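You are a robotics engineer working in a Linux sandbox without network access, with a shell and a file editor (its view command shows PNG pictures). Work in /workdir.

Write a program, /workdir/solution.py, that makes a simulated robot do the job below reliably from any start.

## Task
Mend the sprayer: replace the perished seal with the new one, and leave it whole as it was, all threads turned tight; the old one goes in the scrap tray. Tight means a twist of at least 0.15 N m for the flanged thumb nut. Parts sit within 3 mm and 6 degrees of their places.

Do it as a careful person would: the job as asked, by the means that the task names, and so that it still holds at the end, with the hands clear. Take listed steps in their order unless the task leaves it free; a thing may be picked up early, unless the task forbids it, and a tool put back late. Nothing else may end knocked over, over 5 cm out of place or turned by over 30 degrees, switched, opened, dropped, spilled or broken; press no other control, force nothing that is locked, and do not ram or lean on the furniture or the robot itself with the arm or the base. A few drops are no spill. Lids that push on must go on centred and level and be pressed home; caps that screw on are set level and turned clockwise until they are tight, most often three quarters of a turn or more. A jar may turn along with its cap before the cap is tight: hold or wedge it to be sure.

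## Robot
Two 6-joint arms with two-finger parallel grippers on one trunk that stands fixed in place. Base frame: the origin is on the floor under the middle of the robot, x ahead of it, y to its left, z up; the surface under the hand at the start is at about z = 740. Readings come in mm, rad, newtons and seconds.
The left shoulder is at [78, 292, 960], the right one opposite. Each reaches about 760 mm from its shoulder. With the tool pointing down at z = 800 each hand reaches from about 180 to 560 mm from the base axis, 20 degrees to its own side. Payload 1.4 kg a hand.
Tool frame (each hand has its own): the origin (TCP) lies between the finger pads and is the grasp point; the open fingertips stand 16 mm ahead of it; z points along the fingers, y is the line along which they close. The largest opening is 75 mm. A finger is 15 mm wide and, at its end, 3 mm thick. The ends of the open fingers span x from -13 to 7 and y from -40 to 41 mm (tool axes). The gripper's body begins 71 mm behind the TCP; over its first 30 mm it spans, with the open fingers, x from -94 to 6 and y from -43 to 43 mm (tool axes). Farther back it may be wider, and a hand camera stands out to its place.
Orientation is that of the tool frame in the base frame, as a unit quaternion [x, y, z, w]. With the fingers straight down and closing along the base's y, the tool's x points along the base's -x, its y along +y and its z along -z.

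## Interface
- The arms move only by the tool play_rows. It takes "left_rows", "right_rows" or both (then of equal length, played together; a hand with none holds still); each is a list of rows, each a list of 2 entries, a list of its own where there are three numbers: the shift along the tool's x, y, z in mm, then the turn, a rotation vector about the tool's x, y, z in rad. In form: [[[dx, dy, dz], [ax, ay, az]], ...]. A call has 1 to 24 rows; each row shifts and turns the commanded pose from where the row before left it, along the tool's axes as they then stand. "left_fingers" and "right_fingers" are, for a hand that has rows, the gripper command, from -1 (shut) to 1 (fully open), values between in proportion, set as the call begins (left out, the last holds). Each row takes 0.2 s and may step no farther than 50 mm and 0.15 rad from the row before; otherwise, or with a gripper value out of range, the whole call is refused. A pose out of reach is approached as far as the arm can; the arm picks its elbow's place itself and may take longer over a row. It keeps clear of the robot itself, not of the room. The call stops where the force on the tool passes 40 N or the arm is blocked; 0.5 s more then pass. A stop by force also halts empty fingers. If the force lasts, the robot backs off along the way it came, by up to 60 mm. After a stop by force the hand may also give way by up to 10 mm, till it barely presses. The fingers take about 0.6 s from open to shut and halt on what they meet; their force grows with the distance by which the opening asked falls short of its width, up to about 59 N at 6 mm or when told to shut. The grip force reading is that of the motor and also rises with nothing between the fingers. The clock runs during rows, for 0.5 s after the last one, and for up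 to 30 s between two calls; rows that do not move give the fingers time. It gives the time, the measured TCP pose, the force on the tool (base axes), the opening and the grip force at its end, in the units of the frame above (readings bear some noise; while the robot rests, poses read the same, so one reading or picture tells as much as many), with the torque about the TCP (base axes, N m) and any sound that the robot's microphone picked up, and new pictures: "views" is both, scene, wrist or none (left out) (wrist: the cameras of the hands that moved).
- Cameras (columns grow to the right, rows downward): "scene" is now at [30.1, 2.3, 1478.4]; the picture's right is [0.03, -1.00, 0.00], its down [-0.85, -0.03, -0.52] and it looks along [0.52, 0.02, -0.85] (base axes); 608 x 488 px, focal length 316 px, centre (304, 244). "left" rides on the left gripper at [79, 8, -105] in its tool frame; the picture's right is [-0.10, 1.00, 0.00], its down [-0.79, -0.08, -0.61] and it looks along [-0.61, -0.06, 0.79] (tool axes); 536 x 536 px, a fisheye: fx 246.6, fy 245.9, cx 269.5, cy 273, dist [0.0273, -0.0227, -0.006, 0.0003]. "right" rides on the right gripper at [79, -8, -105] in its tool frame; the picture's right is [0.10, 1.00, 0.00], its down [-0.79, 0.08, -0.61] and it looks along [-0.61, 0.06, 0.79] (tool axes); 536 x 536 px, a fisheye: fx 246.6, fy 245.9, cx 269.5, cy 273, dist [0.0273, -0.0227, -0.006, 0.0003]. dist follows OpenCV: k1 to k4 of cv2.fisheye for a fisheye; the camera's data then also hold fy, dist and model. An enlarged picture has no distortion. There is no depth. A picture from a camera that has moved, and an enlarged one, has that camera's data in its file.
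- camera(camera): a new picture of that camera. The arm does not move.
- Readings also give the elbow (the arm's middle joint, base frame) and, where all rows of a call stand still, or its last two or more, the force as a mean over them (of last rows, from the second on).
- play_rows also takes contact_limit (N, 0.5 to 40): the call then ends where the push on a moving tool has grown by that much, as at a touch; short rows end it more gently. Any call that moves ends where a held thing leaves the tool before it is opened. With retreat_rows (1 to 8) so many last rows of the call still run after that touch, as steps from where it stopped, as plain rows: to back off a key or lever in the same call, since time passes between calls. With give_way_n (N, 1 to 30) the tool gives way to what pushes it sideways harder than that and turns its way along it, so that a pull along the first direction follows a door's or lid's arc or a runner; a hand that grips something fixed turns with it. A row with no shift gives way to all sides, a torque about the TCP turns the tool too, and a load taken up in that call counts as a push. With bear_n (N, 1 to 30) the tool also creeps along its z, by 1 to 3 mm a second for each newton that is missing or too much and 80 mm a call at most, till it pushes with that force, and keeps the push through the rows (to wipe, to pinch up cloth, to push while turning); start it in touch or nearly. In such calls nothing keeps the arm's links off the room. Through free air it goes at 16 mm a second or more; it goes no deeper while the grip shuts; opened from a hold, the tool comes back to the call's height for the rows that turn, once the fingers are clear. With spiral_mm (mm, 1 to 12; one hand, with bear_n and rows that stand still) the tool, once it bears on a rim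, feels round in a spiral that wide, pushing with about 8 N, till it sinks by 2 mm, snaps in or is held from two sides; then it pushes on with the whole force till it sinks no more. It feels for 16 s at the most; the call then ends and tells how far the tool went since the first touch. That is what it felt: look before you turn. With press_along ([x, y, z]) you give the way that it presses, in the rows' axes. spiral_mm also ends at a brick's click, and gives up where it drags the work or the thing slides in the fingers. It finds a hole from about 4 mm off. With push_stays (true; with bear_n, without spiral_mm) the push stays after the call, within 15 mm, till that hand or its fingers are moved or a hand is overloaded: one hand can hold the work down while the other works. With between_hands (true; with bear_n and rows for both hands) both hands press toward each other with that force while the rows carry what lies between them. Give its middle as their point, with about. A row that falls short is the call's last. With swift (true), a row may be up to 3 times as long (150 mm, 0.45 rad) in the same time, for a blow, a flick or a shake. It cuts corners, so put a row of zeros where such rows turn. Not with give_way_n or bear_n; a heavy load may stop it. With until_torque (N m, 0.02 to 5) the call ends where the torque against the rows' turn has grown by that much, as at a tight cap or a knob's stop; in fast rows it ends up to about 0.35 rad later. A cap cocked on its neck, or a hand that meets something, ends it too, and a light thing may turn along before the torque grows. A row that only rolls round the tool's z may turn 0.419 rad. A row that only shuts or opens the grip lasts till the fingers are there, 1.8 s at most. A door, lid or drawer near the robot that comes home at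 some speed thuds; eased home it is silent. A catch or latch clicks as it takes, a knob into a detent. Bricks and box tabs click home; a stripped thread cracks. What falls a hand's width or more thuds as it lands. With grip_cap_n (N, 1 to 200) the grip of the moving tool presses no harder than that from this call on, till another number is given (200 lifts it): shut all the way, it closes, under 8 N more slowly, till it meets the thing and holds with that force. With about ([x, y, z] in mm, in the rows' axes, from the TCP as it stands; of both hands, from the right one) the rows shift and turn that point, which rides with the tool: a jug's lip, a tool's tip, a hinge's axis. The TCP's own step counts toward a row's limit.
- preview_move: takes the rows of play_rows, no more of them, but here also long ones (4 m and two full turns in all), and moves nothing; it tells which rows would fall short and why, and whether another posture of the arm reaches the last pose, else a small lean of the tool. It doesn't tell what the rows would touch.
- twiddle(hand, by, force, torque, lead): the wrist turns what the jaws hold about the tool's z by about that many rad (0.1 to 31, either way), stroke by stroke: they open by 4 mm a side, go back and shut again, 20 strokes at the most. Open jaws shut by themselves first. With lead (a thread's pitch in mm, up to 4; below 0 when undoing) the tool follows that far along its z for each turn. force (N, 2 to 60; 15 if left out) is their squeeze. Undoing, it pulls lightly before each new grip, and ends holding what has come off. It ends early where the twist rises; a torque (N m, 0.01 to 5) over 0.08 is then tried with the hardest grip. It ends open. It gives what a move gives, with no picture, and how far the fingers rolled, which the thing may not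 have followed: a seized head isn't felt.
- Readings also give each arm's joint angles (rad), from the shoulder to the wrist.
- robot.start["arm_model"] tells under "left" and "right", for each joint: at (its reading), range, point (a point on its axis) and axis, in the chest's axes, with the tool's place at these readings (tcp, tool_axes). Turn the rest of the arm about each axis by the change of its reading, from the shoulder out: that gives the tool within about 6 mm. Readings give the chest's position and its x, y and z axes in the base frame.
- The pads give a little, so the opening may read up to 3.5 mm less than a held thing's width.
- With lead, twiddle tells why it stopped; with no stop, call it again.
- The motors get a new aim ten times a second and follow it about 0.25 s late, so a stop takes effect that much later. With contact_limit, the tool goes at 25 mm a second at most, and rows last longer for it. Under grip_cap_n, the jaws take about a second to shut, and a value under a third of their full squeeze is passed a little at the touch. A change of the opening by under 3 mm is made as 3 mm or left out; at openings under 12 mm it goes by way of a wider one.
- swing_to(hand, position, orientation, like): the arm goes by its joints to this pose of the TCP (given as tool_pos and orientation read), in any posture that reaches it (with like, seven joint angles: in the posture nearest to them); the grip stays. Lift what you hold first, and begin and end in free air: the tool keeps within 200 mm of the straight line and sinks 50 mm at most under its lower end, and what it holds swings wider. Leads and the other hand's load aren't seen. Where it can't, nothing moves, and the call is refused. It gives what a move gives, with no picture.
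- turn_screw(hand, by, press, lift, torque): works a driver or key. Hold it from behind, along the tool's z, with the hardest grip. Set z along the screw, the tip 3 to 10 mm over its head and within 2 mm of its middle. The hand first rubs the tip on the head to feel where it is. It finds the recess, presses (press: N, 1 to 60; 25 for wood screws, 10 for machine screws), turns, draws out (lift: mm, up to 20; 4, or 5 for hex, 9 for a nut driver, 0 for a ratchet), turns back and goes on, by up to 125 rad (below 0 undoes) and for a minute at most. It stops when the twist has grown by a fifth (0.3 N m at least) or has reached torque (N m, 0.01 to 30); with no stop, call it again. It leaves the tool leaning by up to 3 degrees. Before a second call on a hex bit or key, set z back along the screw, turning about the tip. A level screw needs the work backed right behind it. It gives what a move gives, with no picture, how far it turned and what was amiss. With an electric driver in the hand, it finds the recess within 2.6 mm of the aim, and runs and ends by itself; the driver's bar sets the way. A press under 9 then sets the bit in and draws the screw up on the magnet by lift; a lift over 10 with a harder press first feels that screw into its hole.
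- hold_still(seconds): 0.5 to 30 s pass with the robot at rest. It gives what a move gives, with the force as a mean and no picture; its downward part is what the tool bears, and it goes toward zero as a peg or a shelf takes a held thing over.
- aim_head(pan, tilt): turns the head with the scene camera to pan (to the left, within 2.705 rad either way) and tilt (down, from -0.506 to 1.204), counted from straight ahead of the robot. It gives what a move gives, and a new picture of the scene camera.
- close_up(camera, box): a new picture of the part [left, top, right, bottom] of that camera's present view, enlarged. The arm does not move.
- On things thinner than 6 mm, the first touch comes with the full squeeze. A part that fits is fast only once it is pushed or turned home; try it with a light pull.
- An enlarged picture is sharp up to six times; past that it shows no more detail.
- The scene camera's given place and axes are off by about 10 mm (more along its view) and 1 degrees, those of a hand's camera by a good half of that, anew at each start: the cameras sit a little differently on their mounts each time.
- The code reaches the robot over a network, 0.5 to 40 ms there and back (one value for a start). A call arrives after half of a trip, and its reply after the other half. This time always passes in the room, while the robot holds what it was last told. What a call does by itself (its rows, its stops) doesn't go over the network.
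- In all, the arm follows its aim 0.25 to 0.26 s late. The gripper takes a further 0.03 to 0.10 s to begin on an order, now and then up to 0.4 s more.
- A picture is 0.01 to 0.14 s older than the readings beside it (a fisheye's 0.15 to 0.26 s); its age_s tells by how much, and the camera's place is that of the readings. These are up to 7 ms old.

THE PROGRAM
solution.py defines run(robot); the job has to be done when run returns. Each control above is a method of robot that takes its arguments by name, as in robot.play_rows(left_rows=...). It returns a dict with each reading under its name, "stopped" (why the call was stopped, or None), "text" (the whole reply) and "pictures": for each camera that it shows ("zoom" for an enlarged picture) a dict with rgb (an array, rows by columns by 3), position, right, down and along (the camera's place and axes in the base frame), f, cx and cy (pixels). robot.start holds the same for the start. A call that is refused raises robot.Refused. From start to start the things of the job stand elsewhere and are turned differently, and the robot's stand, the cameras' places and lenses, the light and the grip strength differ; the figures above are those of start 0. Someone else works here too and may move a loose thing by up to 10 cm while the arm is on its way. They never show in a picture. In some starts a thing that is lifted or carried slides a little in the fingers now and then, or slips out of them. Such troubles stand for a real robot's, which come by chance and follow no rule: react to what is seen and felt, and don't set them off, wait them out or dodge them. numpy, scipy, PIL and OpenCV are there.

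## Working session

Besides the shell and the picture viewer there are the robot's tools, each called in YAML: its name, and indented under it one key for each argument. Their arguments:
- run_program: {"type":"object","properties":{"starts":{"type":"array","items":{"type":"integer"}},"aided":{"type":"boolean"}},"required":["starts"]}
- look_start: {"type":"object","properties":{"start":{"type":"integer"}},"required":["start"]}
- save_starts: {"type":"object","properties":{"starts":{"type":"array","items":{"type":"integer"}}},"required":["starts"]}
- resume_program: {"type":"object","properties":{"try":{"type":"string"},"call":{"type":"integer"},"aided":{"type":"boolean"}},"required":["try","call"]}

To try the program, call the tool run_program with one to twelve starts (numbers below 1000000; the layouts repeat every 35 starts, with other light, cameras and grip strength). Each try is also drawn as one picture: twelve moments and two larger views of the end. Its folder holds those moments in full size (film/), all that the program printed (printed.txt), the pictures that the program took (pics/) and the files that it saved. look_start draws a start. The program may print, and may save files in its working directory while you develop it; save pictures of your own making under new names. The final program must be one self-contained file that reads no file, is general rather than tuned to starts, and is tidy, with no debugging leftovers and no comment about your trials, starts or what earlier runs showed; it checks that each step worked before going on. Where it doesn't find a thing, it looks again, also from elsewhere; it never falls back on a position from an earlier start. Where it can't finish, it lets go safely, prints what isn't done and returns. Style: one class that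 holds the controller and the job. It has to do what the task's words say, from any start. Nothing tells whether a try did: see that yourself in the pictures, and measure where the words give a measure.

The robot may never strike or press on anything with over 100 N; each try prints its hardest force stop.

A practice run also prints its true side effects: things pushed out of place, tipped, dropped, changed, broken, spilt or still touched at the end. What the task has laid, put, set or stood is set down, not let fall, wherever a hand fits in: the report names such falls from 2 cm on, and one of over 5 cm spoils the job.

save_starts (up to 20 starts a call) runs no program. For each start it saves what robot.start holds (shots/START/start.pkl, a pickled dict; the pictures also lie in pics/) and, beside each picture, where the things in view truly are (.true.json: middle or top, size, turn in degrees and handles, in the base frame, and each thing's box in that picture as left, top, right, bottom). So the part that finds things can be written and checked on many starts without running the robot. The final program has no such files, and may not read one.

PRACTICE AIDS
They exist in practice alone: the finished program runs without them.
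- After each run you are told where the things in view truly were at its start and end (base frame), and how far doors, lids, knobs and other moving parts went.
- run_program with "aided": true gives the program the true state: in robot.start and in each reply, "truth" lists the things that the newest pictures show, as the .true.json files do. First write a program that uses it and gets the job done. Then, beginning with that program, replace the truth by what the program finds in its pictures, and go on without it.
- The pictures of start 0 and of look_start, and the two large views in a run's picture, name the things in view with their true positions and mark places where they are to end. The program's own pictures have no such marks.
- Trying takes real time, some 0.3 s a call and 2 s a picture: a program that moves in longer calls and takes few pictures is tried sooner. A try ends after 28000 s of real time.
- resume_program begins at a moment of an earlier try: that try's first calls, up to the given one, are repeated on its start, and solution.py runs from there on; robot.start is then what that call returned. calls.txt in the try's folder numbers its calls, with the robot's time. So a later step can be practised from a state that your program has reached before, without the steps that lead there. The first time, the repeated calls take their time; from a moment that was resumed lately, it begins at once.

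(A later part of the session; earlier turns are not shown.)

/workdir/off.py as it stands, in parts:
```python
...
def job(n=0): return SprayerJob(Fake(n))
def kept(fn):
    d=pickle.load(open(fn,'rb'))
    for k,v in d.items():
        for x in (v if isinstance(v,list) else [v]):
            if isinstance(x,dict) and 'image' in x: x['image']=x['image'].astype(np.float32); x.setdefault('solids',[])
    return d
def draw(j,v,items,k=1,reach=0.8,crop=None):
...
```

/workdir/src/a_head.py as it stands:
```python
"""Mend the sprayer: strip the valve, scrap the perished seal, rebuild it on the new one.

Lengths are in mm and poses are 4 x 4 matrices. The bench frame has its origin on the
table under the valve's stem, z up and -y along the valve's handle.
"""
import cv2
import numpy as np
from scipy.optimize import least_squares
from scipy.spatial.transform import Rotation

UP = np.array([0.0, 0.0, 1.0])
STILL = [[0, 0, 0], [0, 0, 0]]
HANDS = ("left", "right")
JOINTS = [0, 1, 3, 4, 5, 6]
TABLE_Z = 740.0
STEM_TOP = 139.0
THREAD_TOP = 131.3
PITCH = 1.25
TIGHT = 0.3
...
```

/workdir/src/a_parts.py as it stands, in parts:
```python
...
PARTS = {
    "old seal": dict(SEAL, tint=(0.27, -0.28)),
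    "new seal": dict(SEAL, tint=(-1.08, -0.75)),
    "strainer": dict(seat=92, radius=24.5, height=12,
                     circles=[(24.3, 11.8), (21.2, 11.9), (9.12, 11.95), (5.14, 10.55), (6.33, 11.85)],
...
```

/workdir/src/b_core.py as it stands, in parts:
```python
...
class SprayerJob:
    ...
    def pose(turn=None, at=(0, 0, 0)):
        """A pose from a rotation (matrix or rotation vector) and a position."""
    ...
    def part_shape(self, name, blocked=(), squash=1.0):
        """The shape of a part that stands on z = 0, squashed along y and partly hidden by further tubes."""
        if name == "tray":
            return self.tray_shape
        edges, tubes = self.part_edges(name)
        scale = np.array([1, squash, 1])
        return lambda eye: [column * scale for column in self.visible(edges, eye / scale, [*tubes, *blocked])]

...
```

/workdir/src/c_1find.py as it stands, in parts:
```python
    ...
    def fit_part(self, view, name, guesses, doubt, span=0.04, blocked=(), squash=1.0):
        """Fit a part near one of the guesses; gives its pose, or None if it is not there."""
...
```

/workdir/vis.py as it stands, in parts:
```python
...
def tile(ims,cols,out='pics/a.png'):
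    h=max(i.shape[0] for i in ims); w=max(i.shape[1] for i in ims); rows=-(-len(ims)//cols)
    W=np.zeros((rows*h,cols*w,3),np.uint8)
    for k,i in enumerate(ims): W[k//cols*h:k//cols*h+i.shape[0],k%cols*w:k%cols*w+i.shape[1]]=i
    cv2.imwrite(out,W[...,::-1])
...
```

```bash
cd /workdir; cat > show.sh <<'EOF'
#!/bin/bash
sed -e 's/lag \[[^]]*\]//; s/array(//g; s/ trim .*//; s/ guess \[[^]]*\]//; s/ yaw .*//; s/  */ /g' $1/dbg.txt | grep -v "^state\|sight_on_stem\|lift_off" | cut -c1-170
EOF
chmod +x show.sh; ./show.sh runs/020_start14
```

```text
 [155] fit ring q0.84 ([ 0.38, -0.12, 113.27]), [0.1 , 0.15])) true [-1.0, 1.0, 114.0] tilt 0
 [155] stand l True q0.77 [ 0.11 -0.38 0.16 0. 0.01 -0.02]
[163 t282.2] fingers 0 25 l [ -1.43 0.47 120.51] F [0.7, -0.7, 2.6] T [0.0, -0.03, 0.01] w 56.5 24.2
 [166] fit ring q0.88 ([ 1.91, -2.47, 155.67]), [-0.25, 0.52])) true [0.0, 0.0, 157.0] tilt 0
[174-179 t297.6] lower left . . -> -1.3
[173-181 t300.4] set_down left [-95.0, 110.0, 0.0] -0.64 -> True
 [183] fit ring q0.99 ([-96.9 , 111.03, -0.63]), [0.29, 0.01])) true [-99.0, 113.0, 0.0] tilt 0
[152-183 t300.4] remove ring -> True
 [187] fit face q0.90 ([ 0.33, -1.33, 102.83]), [ 0.08, -0.11])) true [-1.0, 0.0, 104.0] tilt 0
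 [187] stand l True q0.84 [-0.21 1.28 1.29 -0.08 -0.04 0.02]
[193 t314.9] fingers 0 18 l [ -0.92 0.33 133.91] F [0.0, 0.0, -0.1] T [-0.02, 0.06, 0.02] w 39.2 14.2
 [196] fit face q0.87 ([ 1.05, -0.64, 152.91]), [0.11, 0.21])) true [0.0, 0.0, 152.0] tilt 0
[200-205 t327.9] lower left . . -> -0.1
[199-207 t330.8] set_down left [-105.0, -80.0, 0.0] -1.5 -> True
 [209] fit face q0.94 ([-106.38, -79.5 , 1.1 ]), [0.29, 0.13])) true [-108.0, -77.0, 0.0] tilt 0
[183-209 t330.8] remove face -> True
 [213] fit strainer q0.88 ([ 2.72, -0.9 , 90.22]), [0.03, 0.02])) true [0.0, 0.0, 92.0] tilt 0
 [213] stand l True q0.79 [-0.99 -0.3 -0.1 0.02 0. -0.02]
[217 t343.9] fingers 0 16 l [ -1.9 1.76 106.95] F [0.5, -1.0, 1.0] T [0.01, 0.02, 0.01] w 48.2 12.7
 [220] fit strainer q0.97 ([ 2.51, -0.4 , 154.79]), [0.18, 0.13])) true [1.0, 0.0, 155.0] tilt 0
[226-231 t360.8] lower left . . -> 0.4
[225-233 t363.6] set_down left [-45.0, 270.0, 8.0] 1.34 -> True
 [235] fit strainer q0.93 ([-46.23, 270.53, 5.5 ]), [ 0.24, -0.18])) true [-45.0, 270.0, 8.0] tilt 0
[209-235 t363.6] remove strainer -> True
 [240] fit old seal q0.88 ([-0.41, -0.78, 82.11]), [0.26, 0.25])) true [0.0, 0.0, 82.0] tilt 0
 [240] stand l True q0.86 [ 0.48 0.86 0.23 0.02 -0.02 0.04]
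[244 t379.7] fingers 0 14 l [ -0.58 0.84 101.71] F [-0.5, -0.4, 1.4] T [0.02, -0.02, -0.02] w 43.2 11.4
 [247] fit old seal q0.94 ([ 0.68, 0.74, 153.99]), [-0. , 0.15])) true [0.0, 1.0, 154.0] tilt 0
[252-257 t393.3] lower left . . -> 0.3
[251-259 t396.2] set_down left [-105.0, -150.0, 0.0] -0.71 -> True
 [261] fit old seal q0.98 ([-105.03, -149.14, 1.32]), [-0.23, 0.35])) true [-107.0, -148.0, 0.0] tilt 0
[266-268 t409.0] find_fingers right -> True
 [270] stand r True wide q0.88 [-7.17 6.98 1.65 -0.06 -0.74 -2.75]
 [273] stand r True wide q0.91 [-3.72 1.6 -0.46 0.18 0.34 0.22]
 [273] stand r True q0.91 [-3.72 1.6 -0.46 0.18 0.34 0.22]
 [276] stand r True q0.87 [ 0.51 -1.44 -1.47 0.03 -0.26 0.08]
[264-276 t419.8] calibrate right -> None
 [280] fit old seal q0.92 ([-110.96, -144.82, -1.79]), [0.76, 0.65])) true [-107.0, -148.0, 0.0] tilt 0
[286 t432.2] fingers 0 14 r [-109.28 -146.45 18.08] F [0.2, -0.8, -0.4] T [-0.01, 0.0, -0.02] w 43.2 9.2
 [289] fit old seal q0.91 ([-112.25, -143.96, 18.17]), [1.3 , 0.59])) true [-109.0, -148.0, 19.0] tilt 1
[261-289 t433.7] take_lying right old seal 0.25 -> True
[261-289 t433.7] fetch old seal right 0.25 -> None
[292-292 t438.6] spot . tray [-5.7, -227.57, 15.08] . -> None
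[295-295 t443.2] spot . tray [60.0, -240.0, 4.0] . . -> [-24.2, -230.1, 16.1]
[292-295 t443.2] search tray [-5.7, -227.57, 15.08] -> [-24.2, -230.1, 16.1]
[298-298 t447.6] spot . tray [-24.17, -230.11, 16.05] . -> None
[301-301 t452.2] spot . tray [-100.0, -240.0, 4.0] . . -> [-17.7, -231.1, 4.3]
[298-301 t452.2] search tray [-24.17, -230.11, 16.05] -> [-17.7, -231.1, 4.3]
[304-304 t456.6] spot . tray [-17.73, -231.07, 4.31] . -> [-5.6, -228.9, 1.7]
[305-310 t464.0] lower right . . -> 0.0
[304-312 t466.9] set_down right [-5.56, -228.87, 4.0] 0.54 -> True
 [314] fit old seal q0.97 ([ -5.84, -230.24, 1.6 ]), [0.34, 0.81])) true [-4.0, -231.0, 4.0] tilt 0
[247-314 t466.9] scrap -> None
[235-314 t466.9] remove old seal -> True
 [319] fit new seal q0.98 ([ -3.8 , 204.59, 7.71]), [0.12, 0.09])) true [-3.0, 205.0, 8.0] tilt 0
[325 t482.9] fingers 0 14 l [ -6.33 204.64 26.9 ] F [-0.5, 0.5, 0.1] T [-0.02, -0.04, -0.01] w 43.5 8.8
 [328] fit new seal q0.96 ([ -0.55, 205.09, 27.34]), [-0.35, 0.12])) true [-1.0, 205.0, 29.0] tilt 0
[314-328 t484.5] take_lying left new seal 0.18 -> True
[314-328 t484.5] fetch new seal left 0.18 -> None
 [331] fit new seal q0.95 ([ -1.71, 1.68, 160.83]), [-0.19, -0.25])) true [-2.0, 2.0, 161.0] tilt 0
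 [331] stand l True q0.89 [ 1.53 -0.24 -0.13 0.05 0.07 0.03]
 [337] fit new seal q0.95 ([ 0.56, 0.19, 143.8 ]), [-0.11, 0.25])) true [-1.0, 1.0, 144.0] tilt 0
 [337] stand l True q0.91 [-0.4 -0.3 -0.37 0.02 0. -0.01]
[328-346 t502.2] thread_on -> True
[346-355 t512.8] lower left . -> -1.1
[328-355 t512.8] put_on new seal -> None
 [359] fit new seal q0.89 ([ 1.13, 0.05, 82.33]), [0.22, 0.19])) true [-1.0, 0.0, 82.0] tilt 0
 [359] stand l True q0.85 [-1.14 -0.25 0.16 0.02 0.05 -0.03]
[355-359 t515.2] seated new seal -> True
[314-359 t515.2] mount_part new seal -> True
 [365] fit strainer q0.91 ([-45.14, 269.66, 4.62]), [0.4 , 0.28])) true [-45.0, 270.0, 8.0] tilt 0
[368 t529.4] fingers 0 16 l [-46.63 269.89 23.98] F [0.3, -0.2, 2.1] T [0.02, 0.03, -0.03] w 48.2 13.6
 [371] fit strainer q0.96 ([-42.63, 270.79, 27.57]), [-0.05, 0.26])) true [-43.0, 271.0, 30.0] tilt 0
[359-371 t530.9] take_lying left strainer 0.18 -> True
[359-371 t530.9] fetch strainer left 0.18 -> None
 [374] fit strainer q0.94 ([ -1.4 , 0.16, 160.53]), [ 0.12, -0.17])) true [-3.0, 2.0, 161.0] tilt 0
 [374] stand l True q0.88 [ 1.4 0.11 -0.23 0.02 0.02 -0. ]
 [378] fit strainer q0.96 ([ 0.01, 0.64, 143.8 ]), [-0.03, -0.12])) true [-3.0, 2.0, 145.0] tilt 0
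 [378] stand l True q0.82 [-0.47 -0.03 -0.3 -0.02 -0.03 0. ]
[371-387 t547.4] thread_on -> True
[387-395 t557.1] lower left . -> -1.9
[371-395 t557.1] put_on strainer -> None
 [399] fit strainer q0.89 ([ 2.71, -1.28, 90.67]), [0.25, 0.09])) true [0.0, 0.0, 92.0] tilt 0
 [399] stand l True q0.74 [-0.74 -0.02 -0.35 -0.07 -0.03 -0.04]
[395-399 t559.6] seated strainer -> True
[359-399 t559.6] mount_part strainer -> True
 [404] fit face q0.92 ([-107.79, -79.19, -0.78]), [ 0.42, -0.08])) true [-108.0, -77.0, 0.0] tilt 0
[407 t572.4] fingers 0 18 l [-108.83 -76.4 26.33] F [-0.1, 0.1, 0.5] T [0.03, 0.01, -0.03] w 39.2 14.3
 [410] fit face q0.92 ([-107.29, -82.16, 23.52]), [-0.04, 0.55])) true [-108.0, -79.0, 24.0] tilt 1
[399-410 t574.1] take_lying left face 0.18 -> True
[399-410 t574.1] fetch face left 0.18 -> None
 [413] fit face q0.90 ([ -0.36, 1.62, 160.5 ]), [ 0.15, -0.3 ])) true [-1.0, 1.0, 161.0] tilt 0
 [413] stand l True q0.77 [ 0.34 -1.5 0.45 0.07 0.08 -0.02]
 [419] fit face q0.90 ([ 0.31, -0.75, 144.84]), [-0.16, -0.1 ])) true [-1.0, 0.0, 145.0] tilt 0
 [419] stand l True q0.81 [-0.89 0.96 0.15 -0.04 -0.06 0.01]
[410-422 t588.1] thread_on -> True
[422-428 t594.6] lower left . -> -0.4
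[410-428 t594.6] put_on face -> None
 [432] fit face q0.93 ([ -0.02, 0.03, 104.41]), [0.24, 0.08])) true [0.0, 0.0, 104.0] tilt 0
 [432] stand l True q0.84 [ 0.06 -0.26 -0.36 -0.05 -0.09 0.02]
[428-432 t597.1] seated face -> True
[399-432 t597.1] mount_part face -> True
 [438] fit ring q0.98 ([-98.09, 111.78, -1.77]), [0.38, 0.1 ])) true [-99.0, 113.0, 0.0] tilt 0
[441 t609.6] fingers 0 25 l [-99.74 113.42 15.76] F [-0.3, -1.0, 1.6] T [0.02, -0.02, 0.04] w 30.5 22.9
 [444] fit ring q0.94 ([-94.04, 110.52, 23.79]), [-0.1 , 0.11])) true [-94.0, 112.0, 25.0] tilt 1
[432-444 t611.1] take_lying left ring 0.18 -> True
[432-444 t611.1] fetch ring left 0.18 -> None
 [447] fit ring q0.88 ([ -1.85, -0.87, 161.34]), [0.24, 0.21])) true [-1.0, 1.0, 161.0] tilt 0
 [447] stand l True q0.87 [ 1.13 0.52 -0.09 0.01 -0. 0.04]
 [451] fit ring q0.88 ([ -1.15, 0.87, 130.7 ]), [ 0.74, -0.24])) true [-2.0, 1.0, 129.0] tilt 0
 [451] stand l True q0.84 [-1.09 0.39 -0.61 0.12 0.06 0.03]
[444-455 t624.8] thread_on -> True
[455-459 t628.5] lower left . -> 0.0
[444-459 t628.5] put_on ring -> None
 [463] fit ring q0.86 ([ 0.86, -0.36, 113.35]), [0.45, 0.3 ])) true [1.0, 0.0, 114.0] tilt 0
 [463] stand l True q0.76 [-1.47 0.09 0.47 -0.13 -0.26 -0.07]
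[459-463 t630.9] seated ring -> True
[432-463 t630.9] mount_part ring -> True
 [468] fit nut q0.93 ([-110.86, -1.1 , -4.31]), [ 0.44, -0.12])) true [-108.0, 2.0, 0.0] tilt 0
[471 t644.8] fingers 0 30 l [-110.82 0.81 19. ] F [-0.3, 1.2, 1.0] T [-0.06, -0.07, 0.01] w 26.5 30.1
 [474] fit nut q0.90 ([-110.6 , -2.38, 19.14]), [0.11, 0. ])) true [-109.0, 2.0, 22.0] tilt 0
[463-474 t646.3] take_lying left nut 0.18 -> True
[463-474 t646.3] fetch nut left 0.18 -> None
 [477] fit nut q0.90 ([ -2.88, 1.36, 161.11]), [ 1.87, -0.93])) true [-2.0, 0.0, 162.0] tilt 1
 [477] stand l True q0.77 [-1.54 0.11 0.42 0.03 0.03 -0.03]
 [482] fit nut q0.87 ([ 2.04, -1.57, 142.94]), [-1.12, 1.01])) true [2.0, -1.0, 145.0] tilt 2
 [482] stand l True q0.77 [ 1.07 -0.27 0.27 -0.04 0.1 -0. ]
[474-490 t663.6] thread_on -> True
[490-493 t666.4] lower left . -> -1.8
[474-493 t666.4] put_on nut -> None
[494 t669.5] swing z138.3 to 1.06 at 1.06 True l [ -1.31 0.38 155.7 ] F [-0.5, 0.5, -0.6] T [-0.06, -0.01, -0.03] w 26.5 29.8
[496 t675.5] swing z136.3 to -2.14 at -2.13 True l [ -1.79 0.19 155.2 ] F [-2.2, 1.3, 0.4] T [-0.16, 0.01, 0.02] w 26.5 29.5
[502 t686.3] fingers 0 30 l [ -2.58 -0.63 155.45] F [-0.8, -0.1, 1.5] T [0.01, 0.02, -0.04] w 26.5 30.8
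[503 t691.6] swing z135.7 to -2.14 at -2.13 True l [ -1.87 -0.01 155.07] F [0.4, -0.3, 2.5] T [0.09, 0.28, 0.09] w 26.5 30.5
[508 t702.0] fingers 0 30 l [ -2.15 -0.49 153.41] F [-0.8, 0.6, -0.1] T [0.04, -0.02, -0.04] w 26.8 30.4
[509 t707.3] swing z135.0 to -2.14 at -2.13 True l [ -1.71 0.72 152.68] F [-1.6, 1.9, 0.8] T [-0.02, 0.03, 0.02] w 26.5 29.4
[514 t717.3] fingers 0 30 l [ -2.22 -0.59 153.34] F [0.4, -0.5, 0.6] T [0.03, 0.08, 0.02] w 26.8 30.5
[515 t722.7] swing z134.4 to -2.14 at -2.13 True l [ -1.6 0.38 152.44] F [-0.8, -0.2, 1.7] T [0.13, 0.26, 0.04] w 26.5 29.5
[519 t732.0] fingers 0 30 l [ -2.13 -0.2 152.38] F [-0.9, 0.6, 1.2] T [-0.06, -0.07, 0.01] w 26.8 30.0
[520 t737.3] swing z133.8 to -2.14 at -2.13 True l [ -1.85 0.29 151.6 ] F [-1.0, 0.6, 0.1] T [0.03, 0.13, 0.04] w 26.5 29.1
[523 t745.9] fingers 0 30 l [ -1.5 0.89 152.63] F [-0.2, 0.4, -0.4] T [-0.03, -0.01, 0.02] w 26.8 30.8
[524 t751.2] swing z133.1 to -2.14 at -2.13 True l [ -2.07 -0.34 151.94] F [-0.7, 0.7, 1.6] T [0.07, 0.14, 0.04] w 26.8 30.0
[528 t760.5] fingers 0 30 l [ -1.99 0.28 151.32] F [-0.8, 0.5, 0.2] T [0.04, -0.03, 0.0] w 26.8 30.5
[529 t765.9] swing z132.5 to -2.14 at -2.13 True l [ -1.54 0.81 150.37] F [-2.2, 1.6, 2.6] T [-0.11, -0.02, 0.07] w 26.8 29.5
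[533 t775.1] fingers 0 30 l [ -2.29 -0.23 150.22] F [-1.0, -0.6, 0.1] T [-0.01, -0.01, 0.02] w 27.0 30.0
[534 t780.5] swing z131.8 to -2.14 at -2.14 True l [ -1.89 -0.02 149.39] F [-0.1, 0.8, 1.5] T [-0.09, -0.03, 0.05] w 26.8 30.1
[538 t789.8] fingers 0 30 l [ -1.97 0.09 150.64] F [1.6, -0.1, 0.9] T [0.04, 0.09, 0.01] w 27.0 30.4
[539 t795.1] swing z131.2 to -2.14 at -2.14 True l [ -2.03 0.3 149.67] F [-3.1, 1.0, 0.8] T [-0.05, -0.19, 0.0] w 27.0 30.2
[544 t805.1] fingers 0 30 l [ -2.59 -0.74 149.14] F [-0.1, -0.3, 1.9] T [0.06, 0.14, -0.03] w 27.0 29.8
[545 t810.5] swing z130.6 to -2.14 at -2.14 True l [ -1.44 1.26 148.48] F [-1.9, 1.4, 1.7] T [0.07, 0.03, 0.05] w 27.0 30.6
[552 t821.9] fingers 0 30 l [ -2.08 0.11 147.61] F [0.2, -1.0, -0.6] T [0.09, 0.12, -0.01] w 27.0 30.4
[553 t827.3] swing z129.9 to -2.14 at -2.14 True l [ -1.57 0.47 146.7 ] F [-2.6, 1.2, 2.0] T [0.09, 0.16, 0.05] w 27.0 30.0
[559 t838.0] fingers 0 30 l [ -2.66 -0.87 147.25] F [-0.3, -1.4, -0.4] T [0.08, 0.11, 0.01] w 27.0 30.9
[560 t843.3] swing z129.3 to -2.14 at -2.13 True l [ -1.4 1.25 146.37] F [-2.2, 1.4, 0.6] T [0.11, 0.06, 0.07] w 27.0 30.3
[565 t853.4] fingers 0 30 l [ -2.66 -1.25 146.5 ] F [0.1, -0.8, 1.7] T [0.07, 0.06, -0.04] w 27.0 30.9
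 STOPPED 566 play_rows stopped in row 7 (left hand): the torque grew by the amount asked; the commanded pose is now the measured one
[566 t856.0] swing z129.0 to -2.14 at 0.41 False l [ -1.13 -0.18 146.32] F [0.5, -0.7, 2.4] T [-0.03, 0.07, -0.01] w 26.5 28.3
[493-566 t856.0] screw_on -> True
 [570] fit nut q0.87 ([ -2.29, -0.77, 123.87]), [0.24, 0.08])) true [0.0, 0.0, 124.0] tilt 0
 [570] stand l True q0.76 [ 2.26 0.55 0.22 -0.01 0.01 0.07]
[566-570 t861.5] seated nut -> True
[463-570 t861.5] mount_part nut -> True
```

```bash
cd /workdir; ls runs/020_start14 | head -30; cat > t29.py <<'EOF'
from off import *
j=job(14); ims=[]
for fn,name in (('0399','strainer'),('0474','nut'),('0482','nut'),('0570','nut'),('0463','ring'),('0378','strainer')):
    d=kept(f'runs/020_start14/k/{fn}_obs.pkl'); v=d['views'][1]; j.stack=d['stack']
    if d['held']: g=d['tool']@d['held'][1]; bl=()
    else: g=j.pose(at=PARTS[name]['seat']*UP); bl=[(-1,4.8,0,STEM_TOP-PARTS[name]['seat'])]
    T=j.fit_part(v,name,[g],(10,10,10,.1,.1,.01),.06,bl)
    ims.append(draw(j,v,[(j.part_shape(name,bl),T)],1,.5))
tile(ims,3)
EOF
python3 t29.py
```

```text
calls.txt
dbg.txt
film
film.png
k
pics
printed.txt
solution.py
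st0152_remove.pkl
st0183_remove.pkl
st0209_remove.pkl
st0235_remove.pkl
st0247_scrap.pkl
st0314_mount_part.pkl
st0359_mount_part.pkl
st0399_mount_part.pkl
st0432_mount_part.pkl
st0463_mount_part.pkl
st0493_screw_on.pkl
state.pkl
```

View /workdir/pics/a.png

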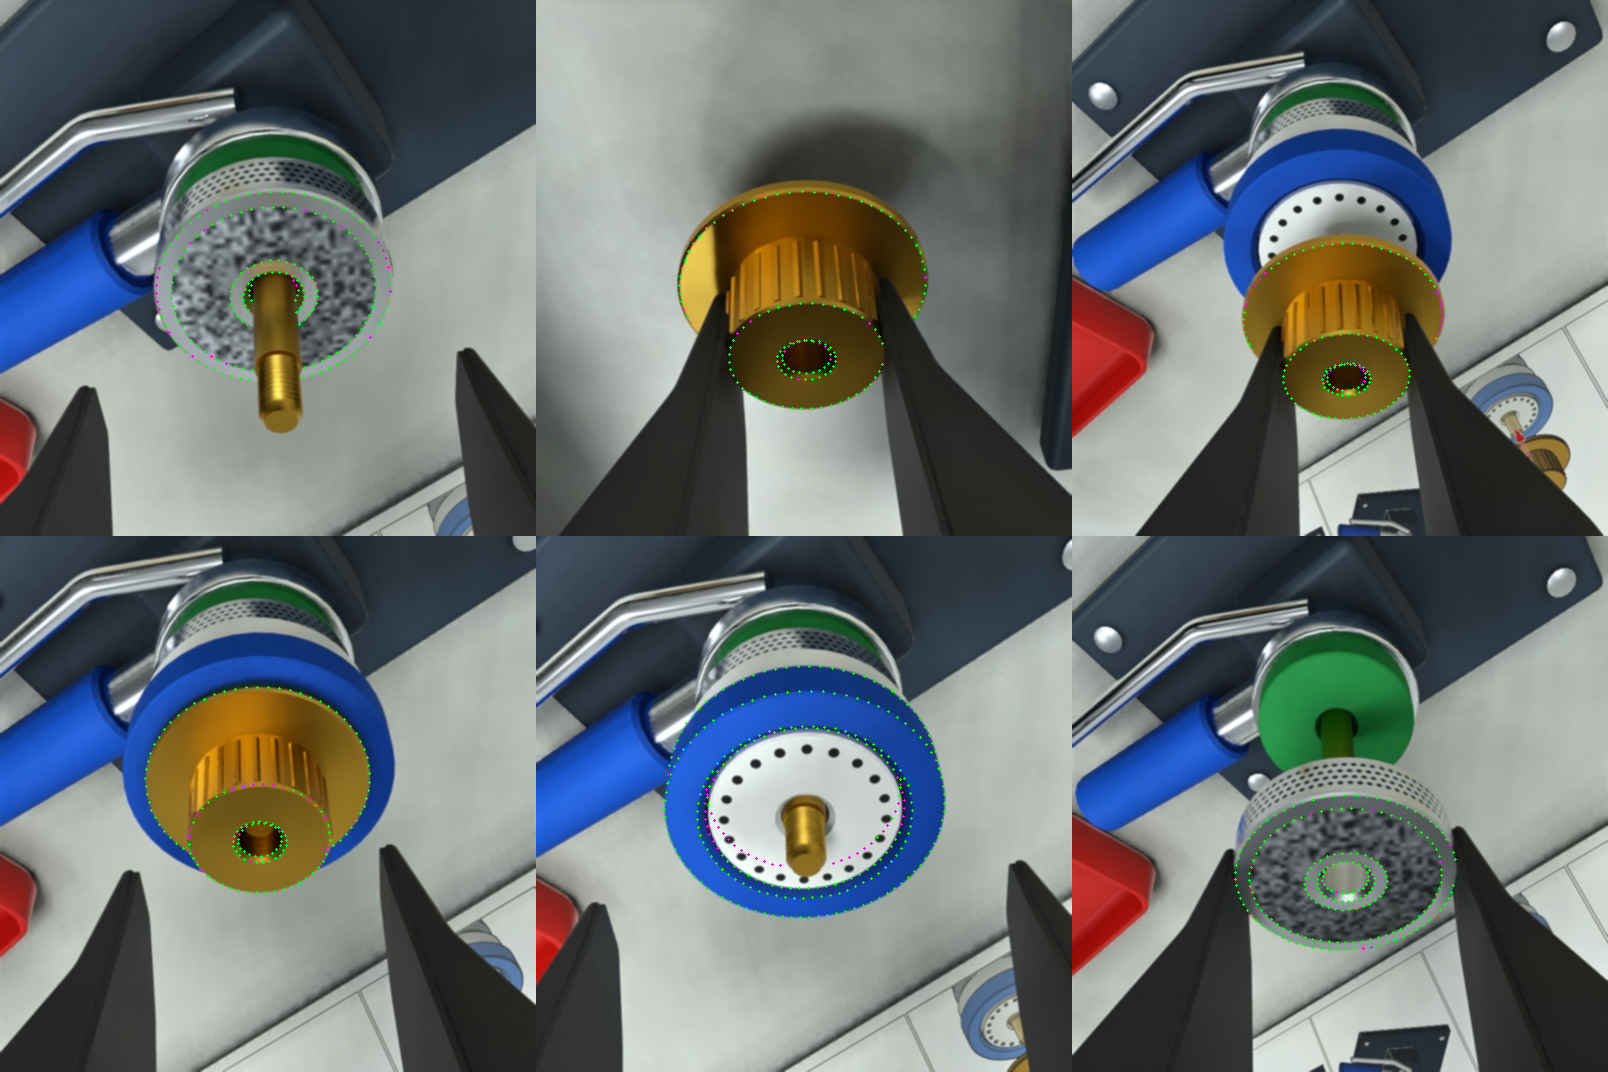

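```bash
cd /workdir && ls && wc -l src/*.py && cat b.sh && cat src/a_head.py src/a_parts.py
```

```text
__pycache__
b.sh
base.py
cal1.py
e1.py
e10.py
e11.py
e12.py
e13.py
e2.py
e3.py
e4.py
e5.py
e6.py
e7.py
e8.py
e9.py
fing.py
items.pkl
kin.py
mont.py
off.py
pics
runs
shots
show.sh
solution.py
src
start0
summ.py
t.py
t20.py
t21.py
t22.py
t23.py
t24.py
t25.py
t26.py
t27.py
t28.py
t29.py
vis.py
   20 src/a_head.py
   34 src/a_parts.py
  577 src/b_core.py
   96 src/c_1find.py
  135 src/c_2hand.py
  387 src/c_3steps.py
   78 src/dev.py
 1327 total
#!/bin/bash
cd /workdir; cat src/a_head.py src/a_parts.py src/b_core.py $(ls src/c_*.py 2>/dev/null) src/dev.py $1 > solution.py; python3 -m py_compile solution.py
"""Mend the sprayer: strip the valve, scrap the perished seal, rebuild it on the new one.

Lengths are in mm and poses are 4 x 4 matrices. The bench frame has its origin on the
table under the valve's stem, z up and -y along the valve's handle.
"""
import cv2
import numpy as np
from scipy.optimize import least_squares
from scipy.spatial.transform import Rotation

UP = np.array([0.0, 0.0, 1.0])
STILL = [[0, 0, 0], [0, 0, 0]]
HANDS = ("left", "right")
JOINTS = [0, 1, 3, 4, 5, 6]
TABLE_Z = 740.0
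STEM_TOP = 139.0
THREAD_TOP = 131.3
PITCH = 1.25
TIGHT = 0.3
ABOVE_SEAL = ("strainer", "face", "ring", "nut")
PLATE = (55.0, 85.1)
FINGER_OUTLINE = (
    ([(7, 39.0, 12.6), (7, 39.73, 10.22), (7, 40.84, 4.12), (7, 42.37, -4.32), (7, 43.81, -11.98)], 2.0),
    ([(7, 38.0, 13.4), (7, 38.8, 13.4)], 0.2),
    ([(3.6, 37.5, 16.2), (-4.5, 37.5, 16.25)], 1.0),
    ([(-6.6, 37.5, 15.5), (-12.55, 37.5, 9.12), (-18.87, 37.5, 2.11), (-22.9, 37.5, -3.66)], 1.5),
)
PINCH = np.array([1.0, 0.0, 13.0])

# Heights count from a part's foot. seat: where the foot belongs on the stem. circles: edges, as
# (radius, height). tubes: the body, as (inner, outer, bottom, top). patch: a circle on which it
# has its tint, log(red / green) and log(blue / green). grip: the fingertips' height, the width
# there and the squeeze.
SEAL = dict(seat=82, radius=22.5, height=10, circles=[(22.4, 9.55), (22.35, 0.2), (5.02, 8.85), (6.2, 10.1)],
            tubes=[(5, 22.4, 0, 9.5)], patch=(14, 10), grip=(2.5, 45, 14), least=40.5, soft=True)
PARTS = {
    "old seal": dict(SEAL, tint=(0.27, -0.28)),
    "new seal": dict(SEAL, tint=(-1.08, -0.75)),
    "strainer": dict(seat=92, radius=24.5, height=12,
                     circles=[(24.3, 11.8), (21.2, 11.9), (9.12, 11.95), (5.14, 10.55), (6.33, 11.85)],
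                     tubes=[(5, 24.3, 0, 11.6)], patch=(15, 12), tint=(-0.03, 0.0), grip=(2.5, 49, 16), least=45.5),
    "face": dict(seat=104, radius=26.5, height=20,
                 circles=[(26.5, 9.25), (26.5, 0.25), (20, 19.74), (19.97, 10.2), (5.02, 19.02), (6.25, 20.2)],
                 tubes=[(5, 26.5, 0, 9.3), (5, 20, 9, 19.7)], patch=(11, 20), tint=(-0.01, -0.04), grip=(13, 40, 18), least=36.5),
    "ring": dict(seat=114, radius=29, height=10,
                 circles=[(29, 9.3), (29, 0.22), (20.76, 8.3), (20.78, 1.03), (22.24, 9.91)],
                 tubes=[(20.8, 29, 0, 9.2)], patch=(25.5, 10), tint=(-0.95, 0.78), grip=(2.5, 58, 25), least=24, soft=True),
    "nut": dict(seat=124, radius=23.5, height=20, circles=[(23.5, 2.4), (13.8, 19.7), (4.3, 19.1), (5.24, 19.85)],
                tubes=[(4.3, 23.5, 0, 2.4), (4.3, 14, 1.5, 19.6)], patch=(10, 20), tint=(0.22, -1.07), grip=(7, 28, 30), least=24.5),
    "tray": dict(radius=65, height=30, patch=(30, 4), tint=(1.5, -0.13)),
}
VALVE_TUBES = [(-1, 25, 62, 82), (-1, 15, 45, 63), (-1, 4.45, 81, 125), (-1, 3.4, 124, STEM_TOP)]
BARE_TINTS = {0.0: (0.0, -0.06), 8.0: (0.17, -1.33)}
```

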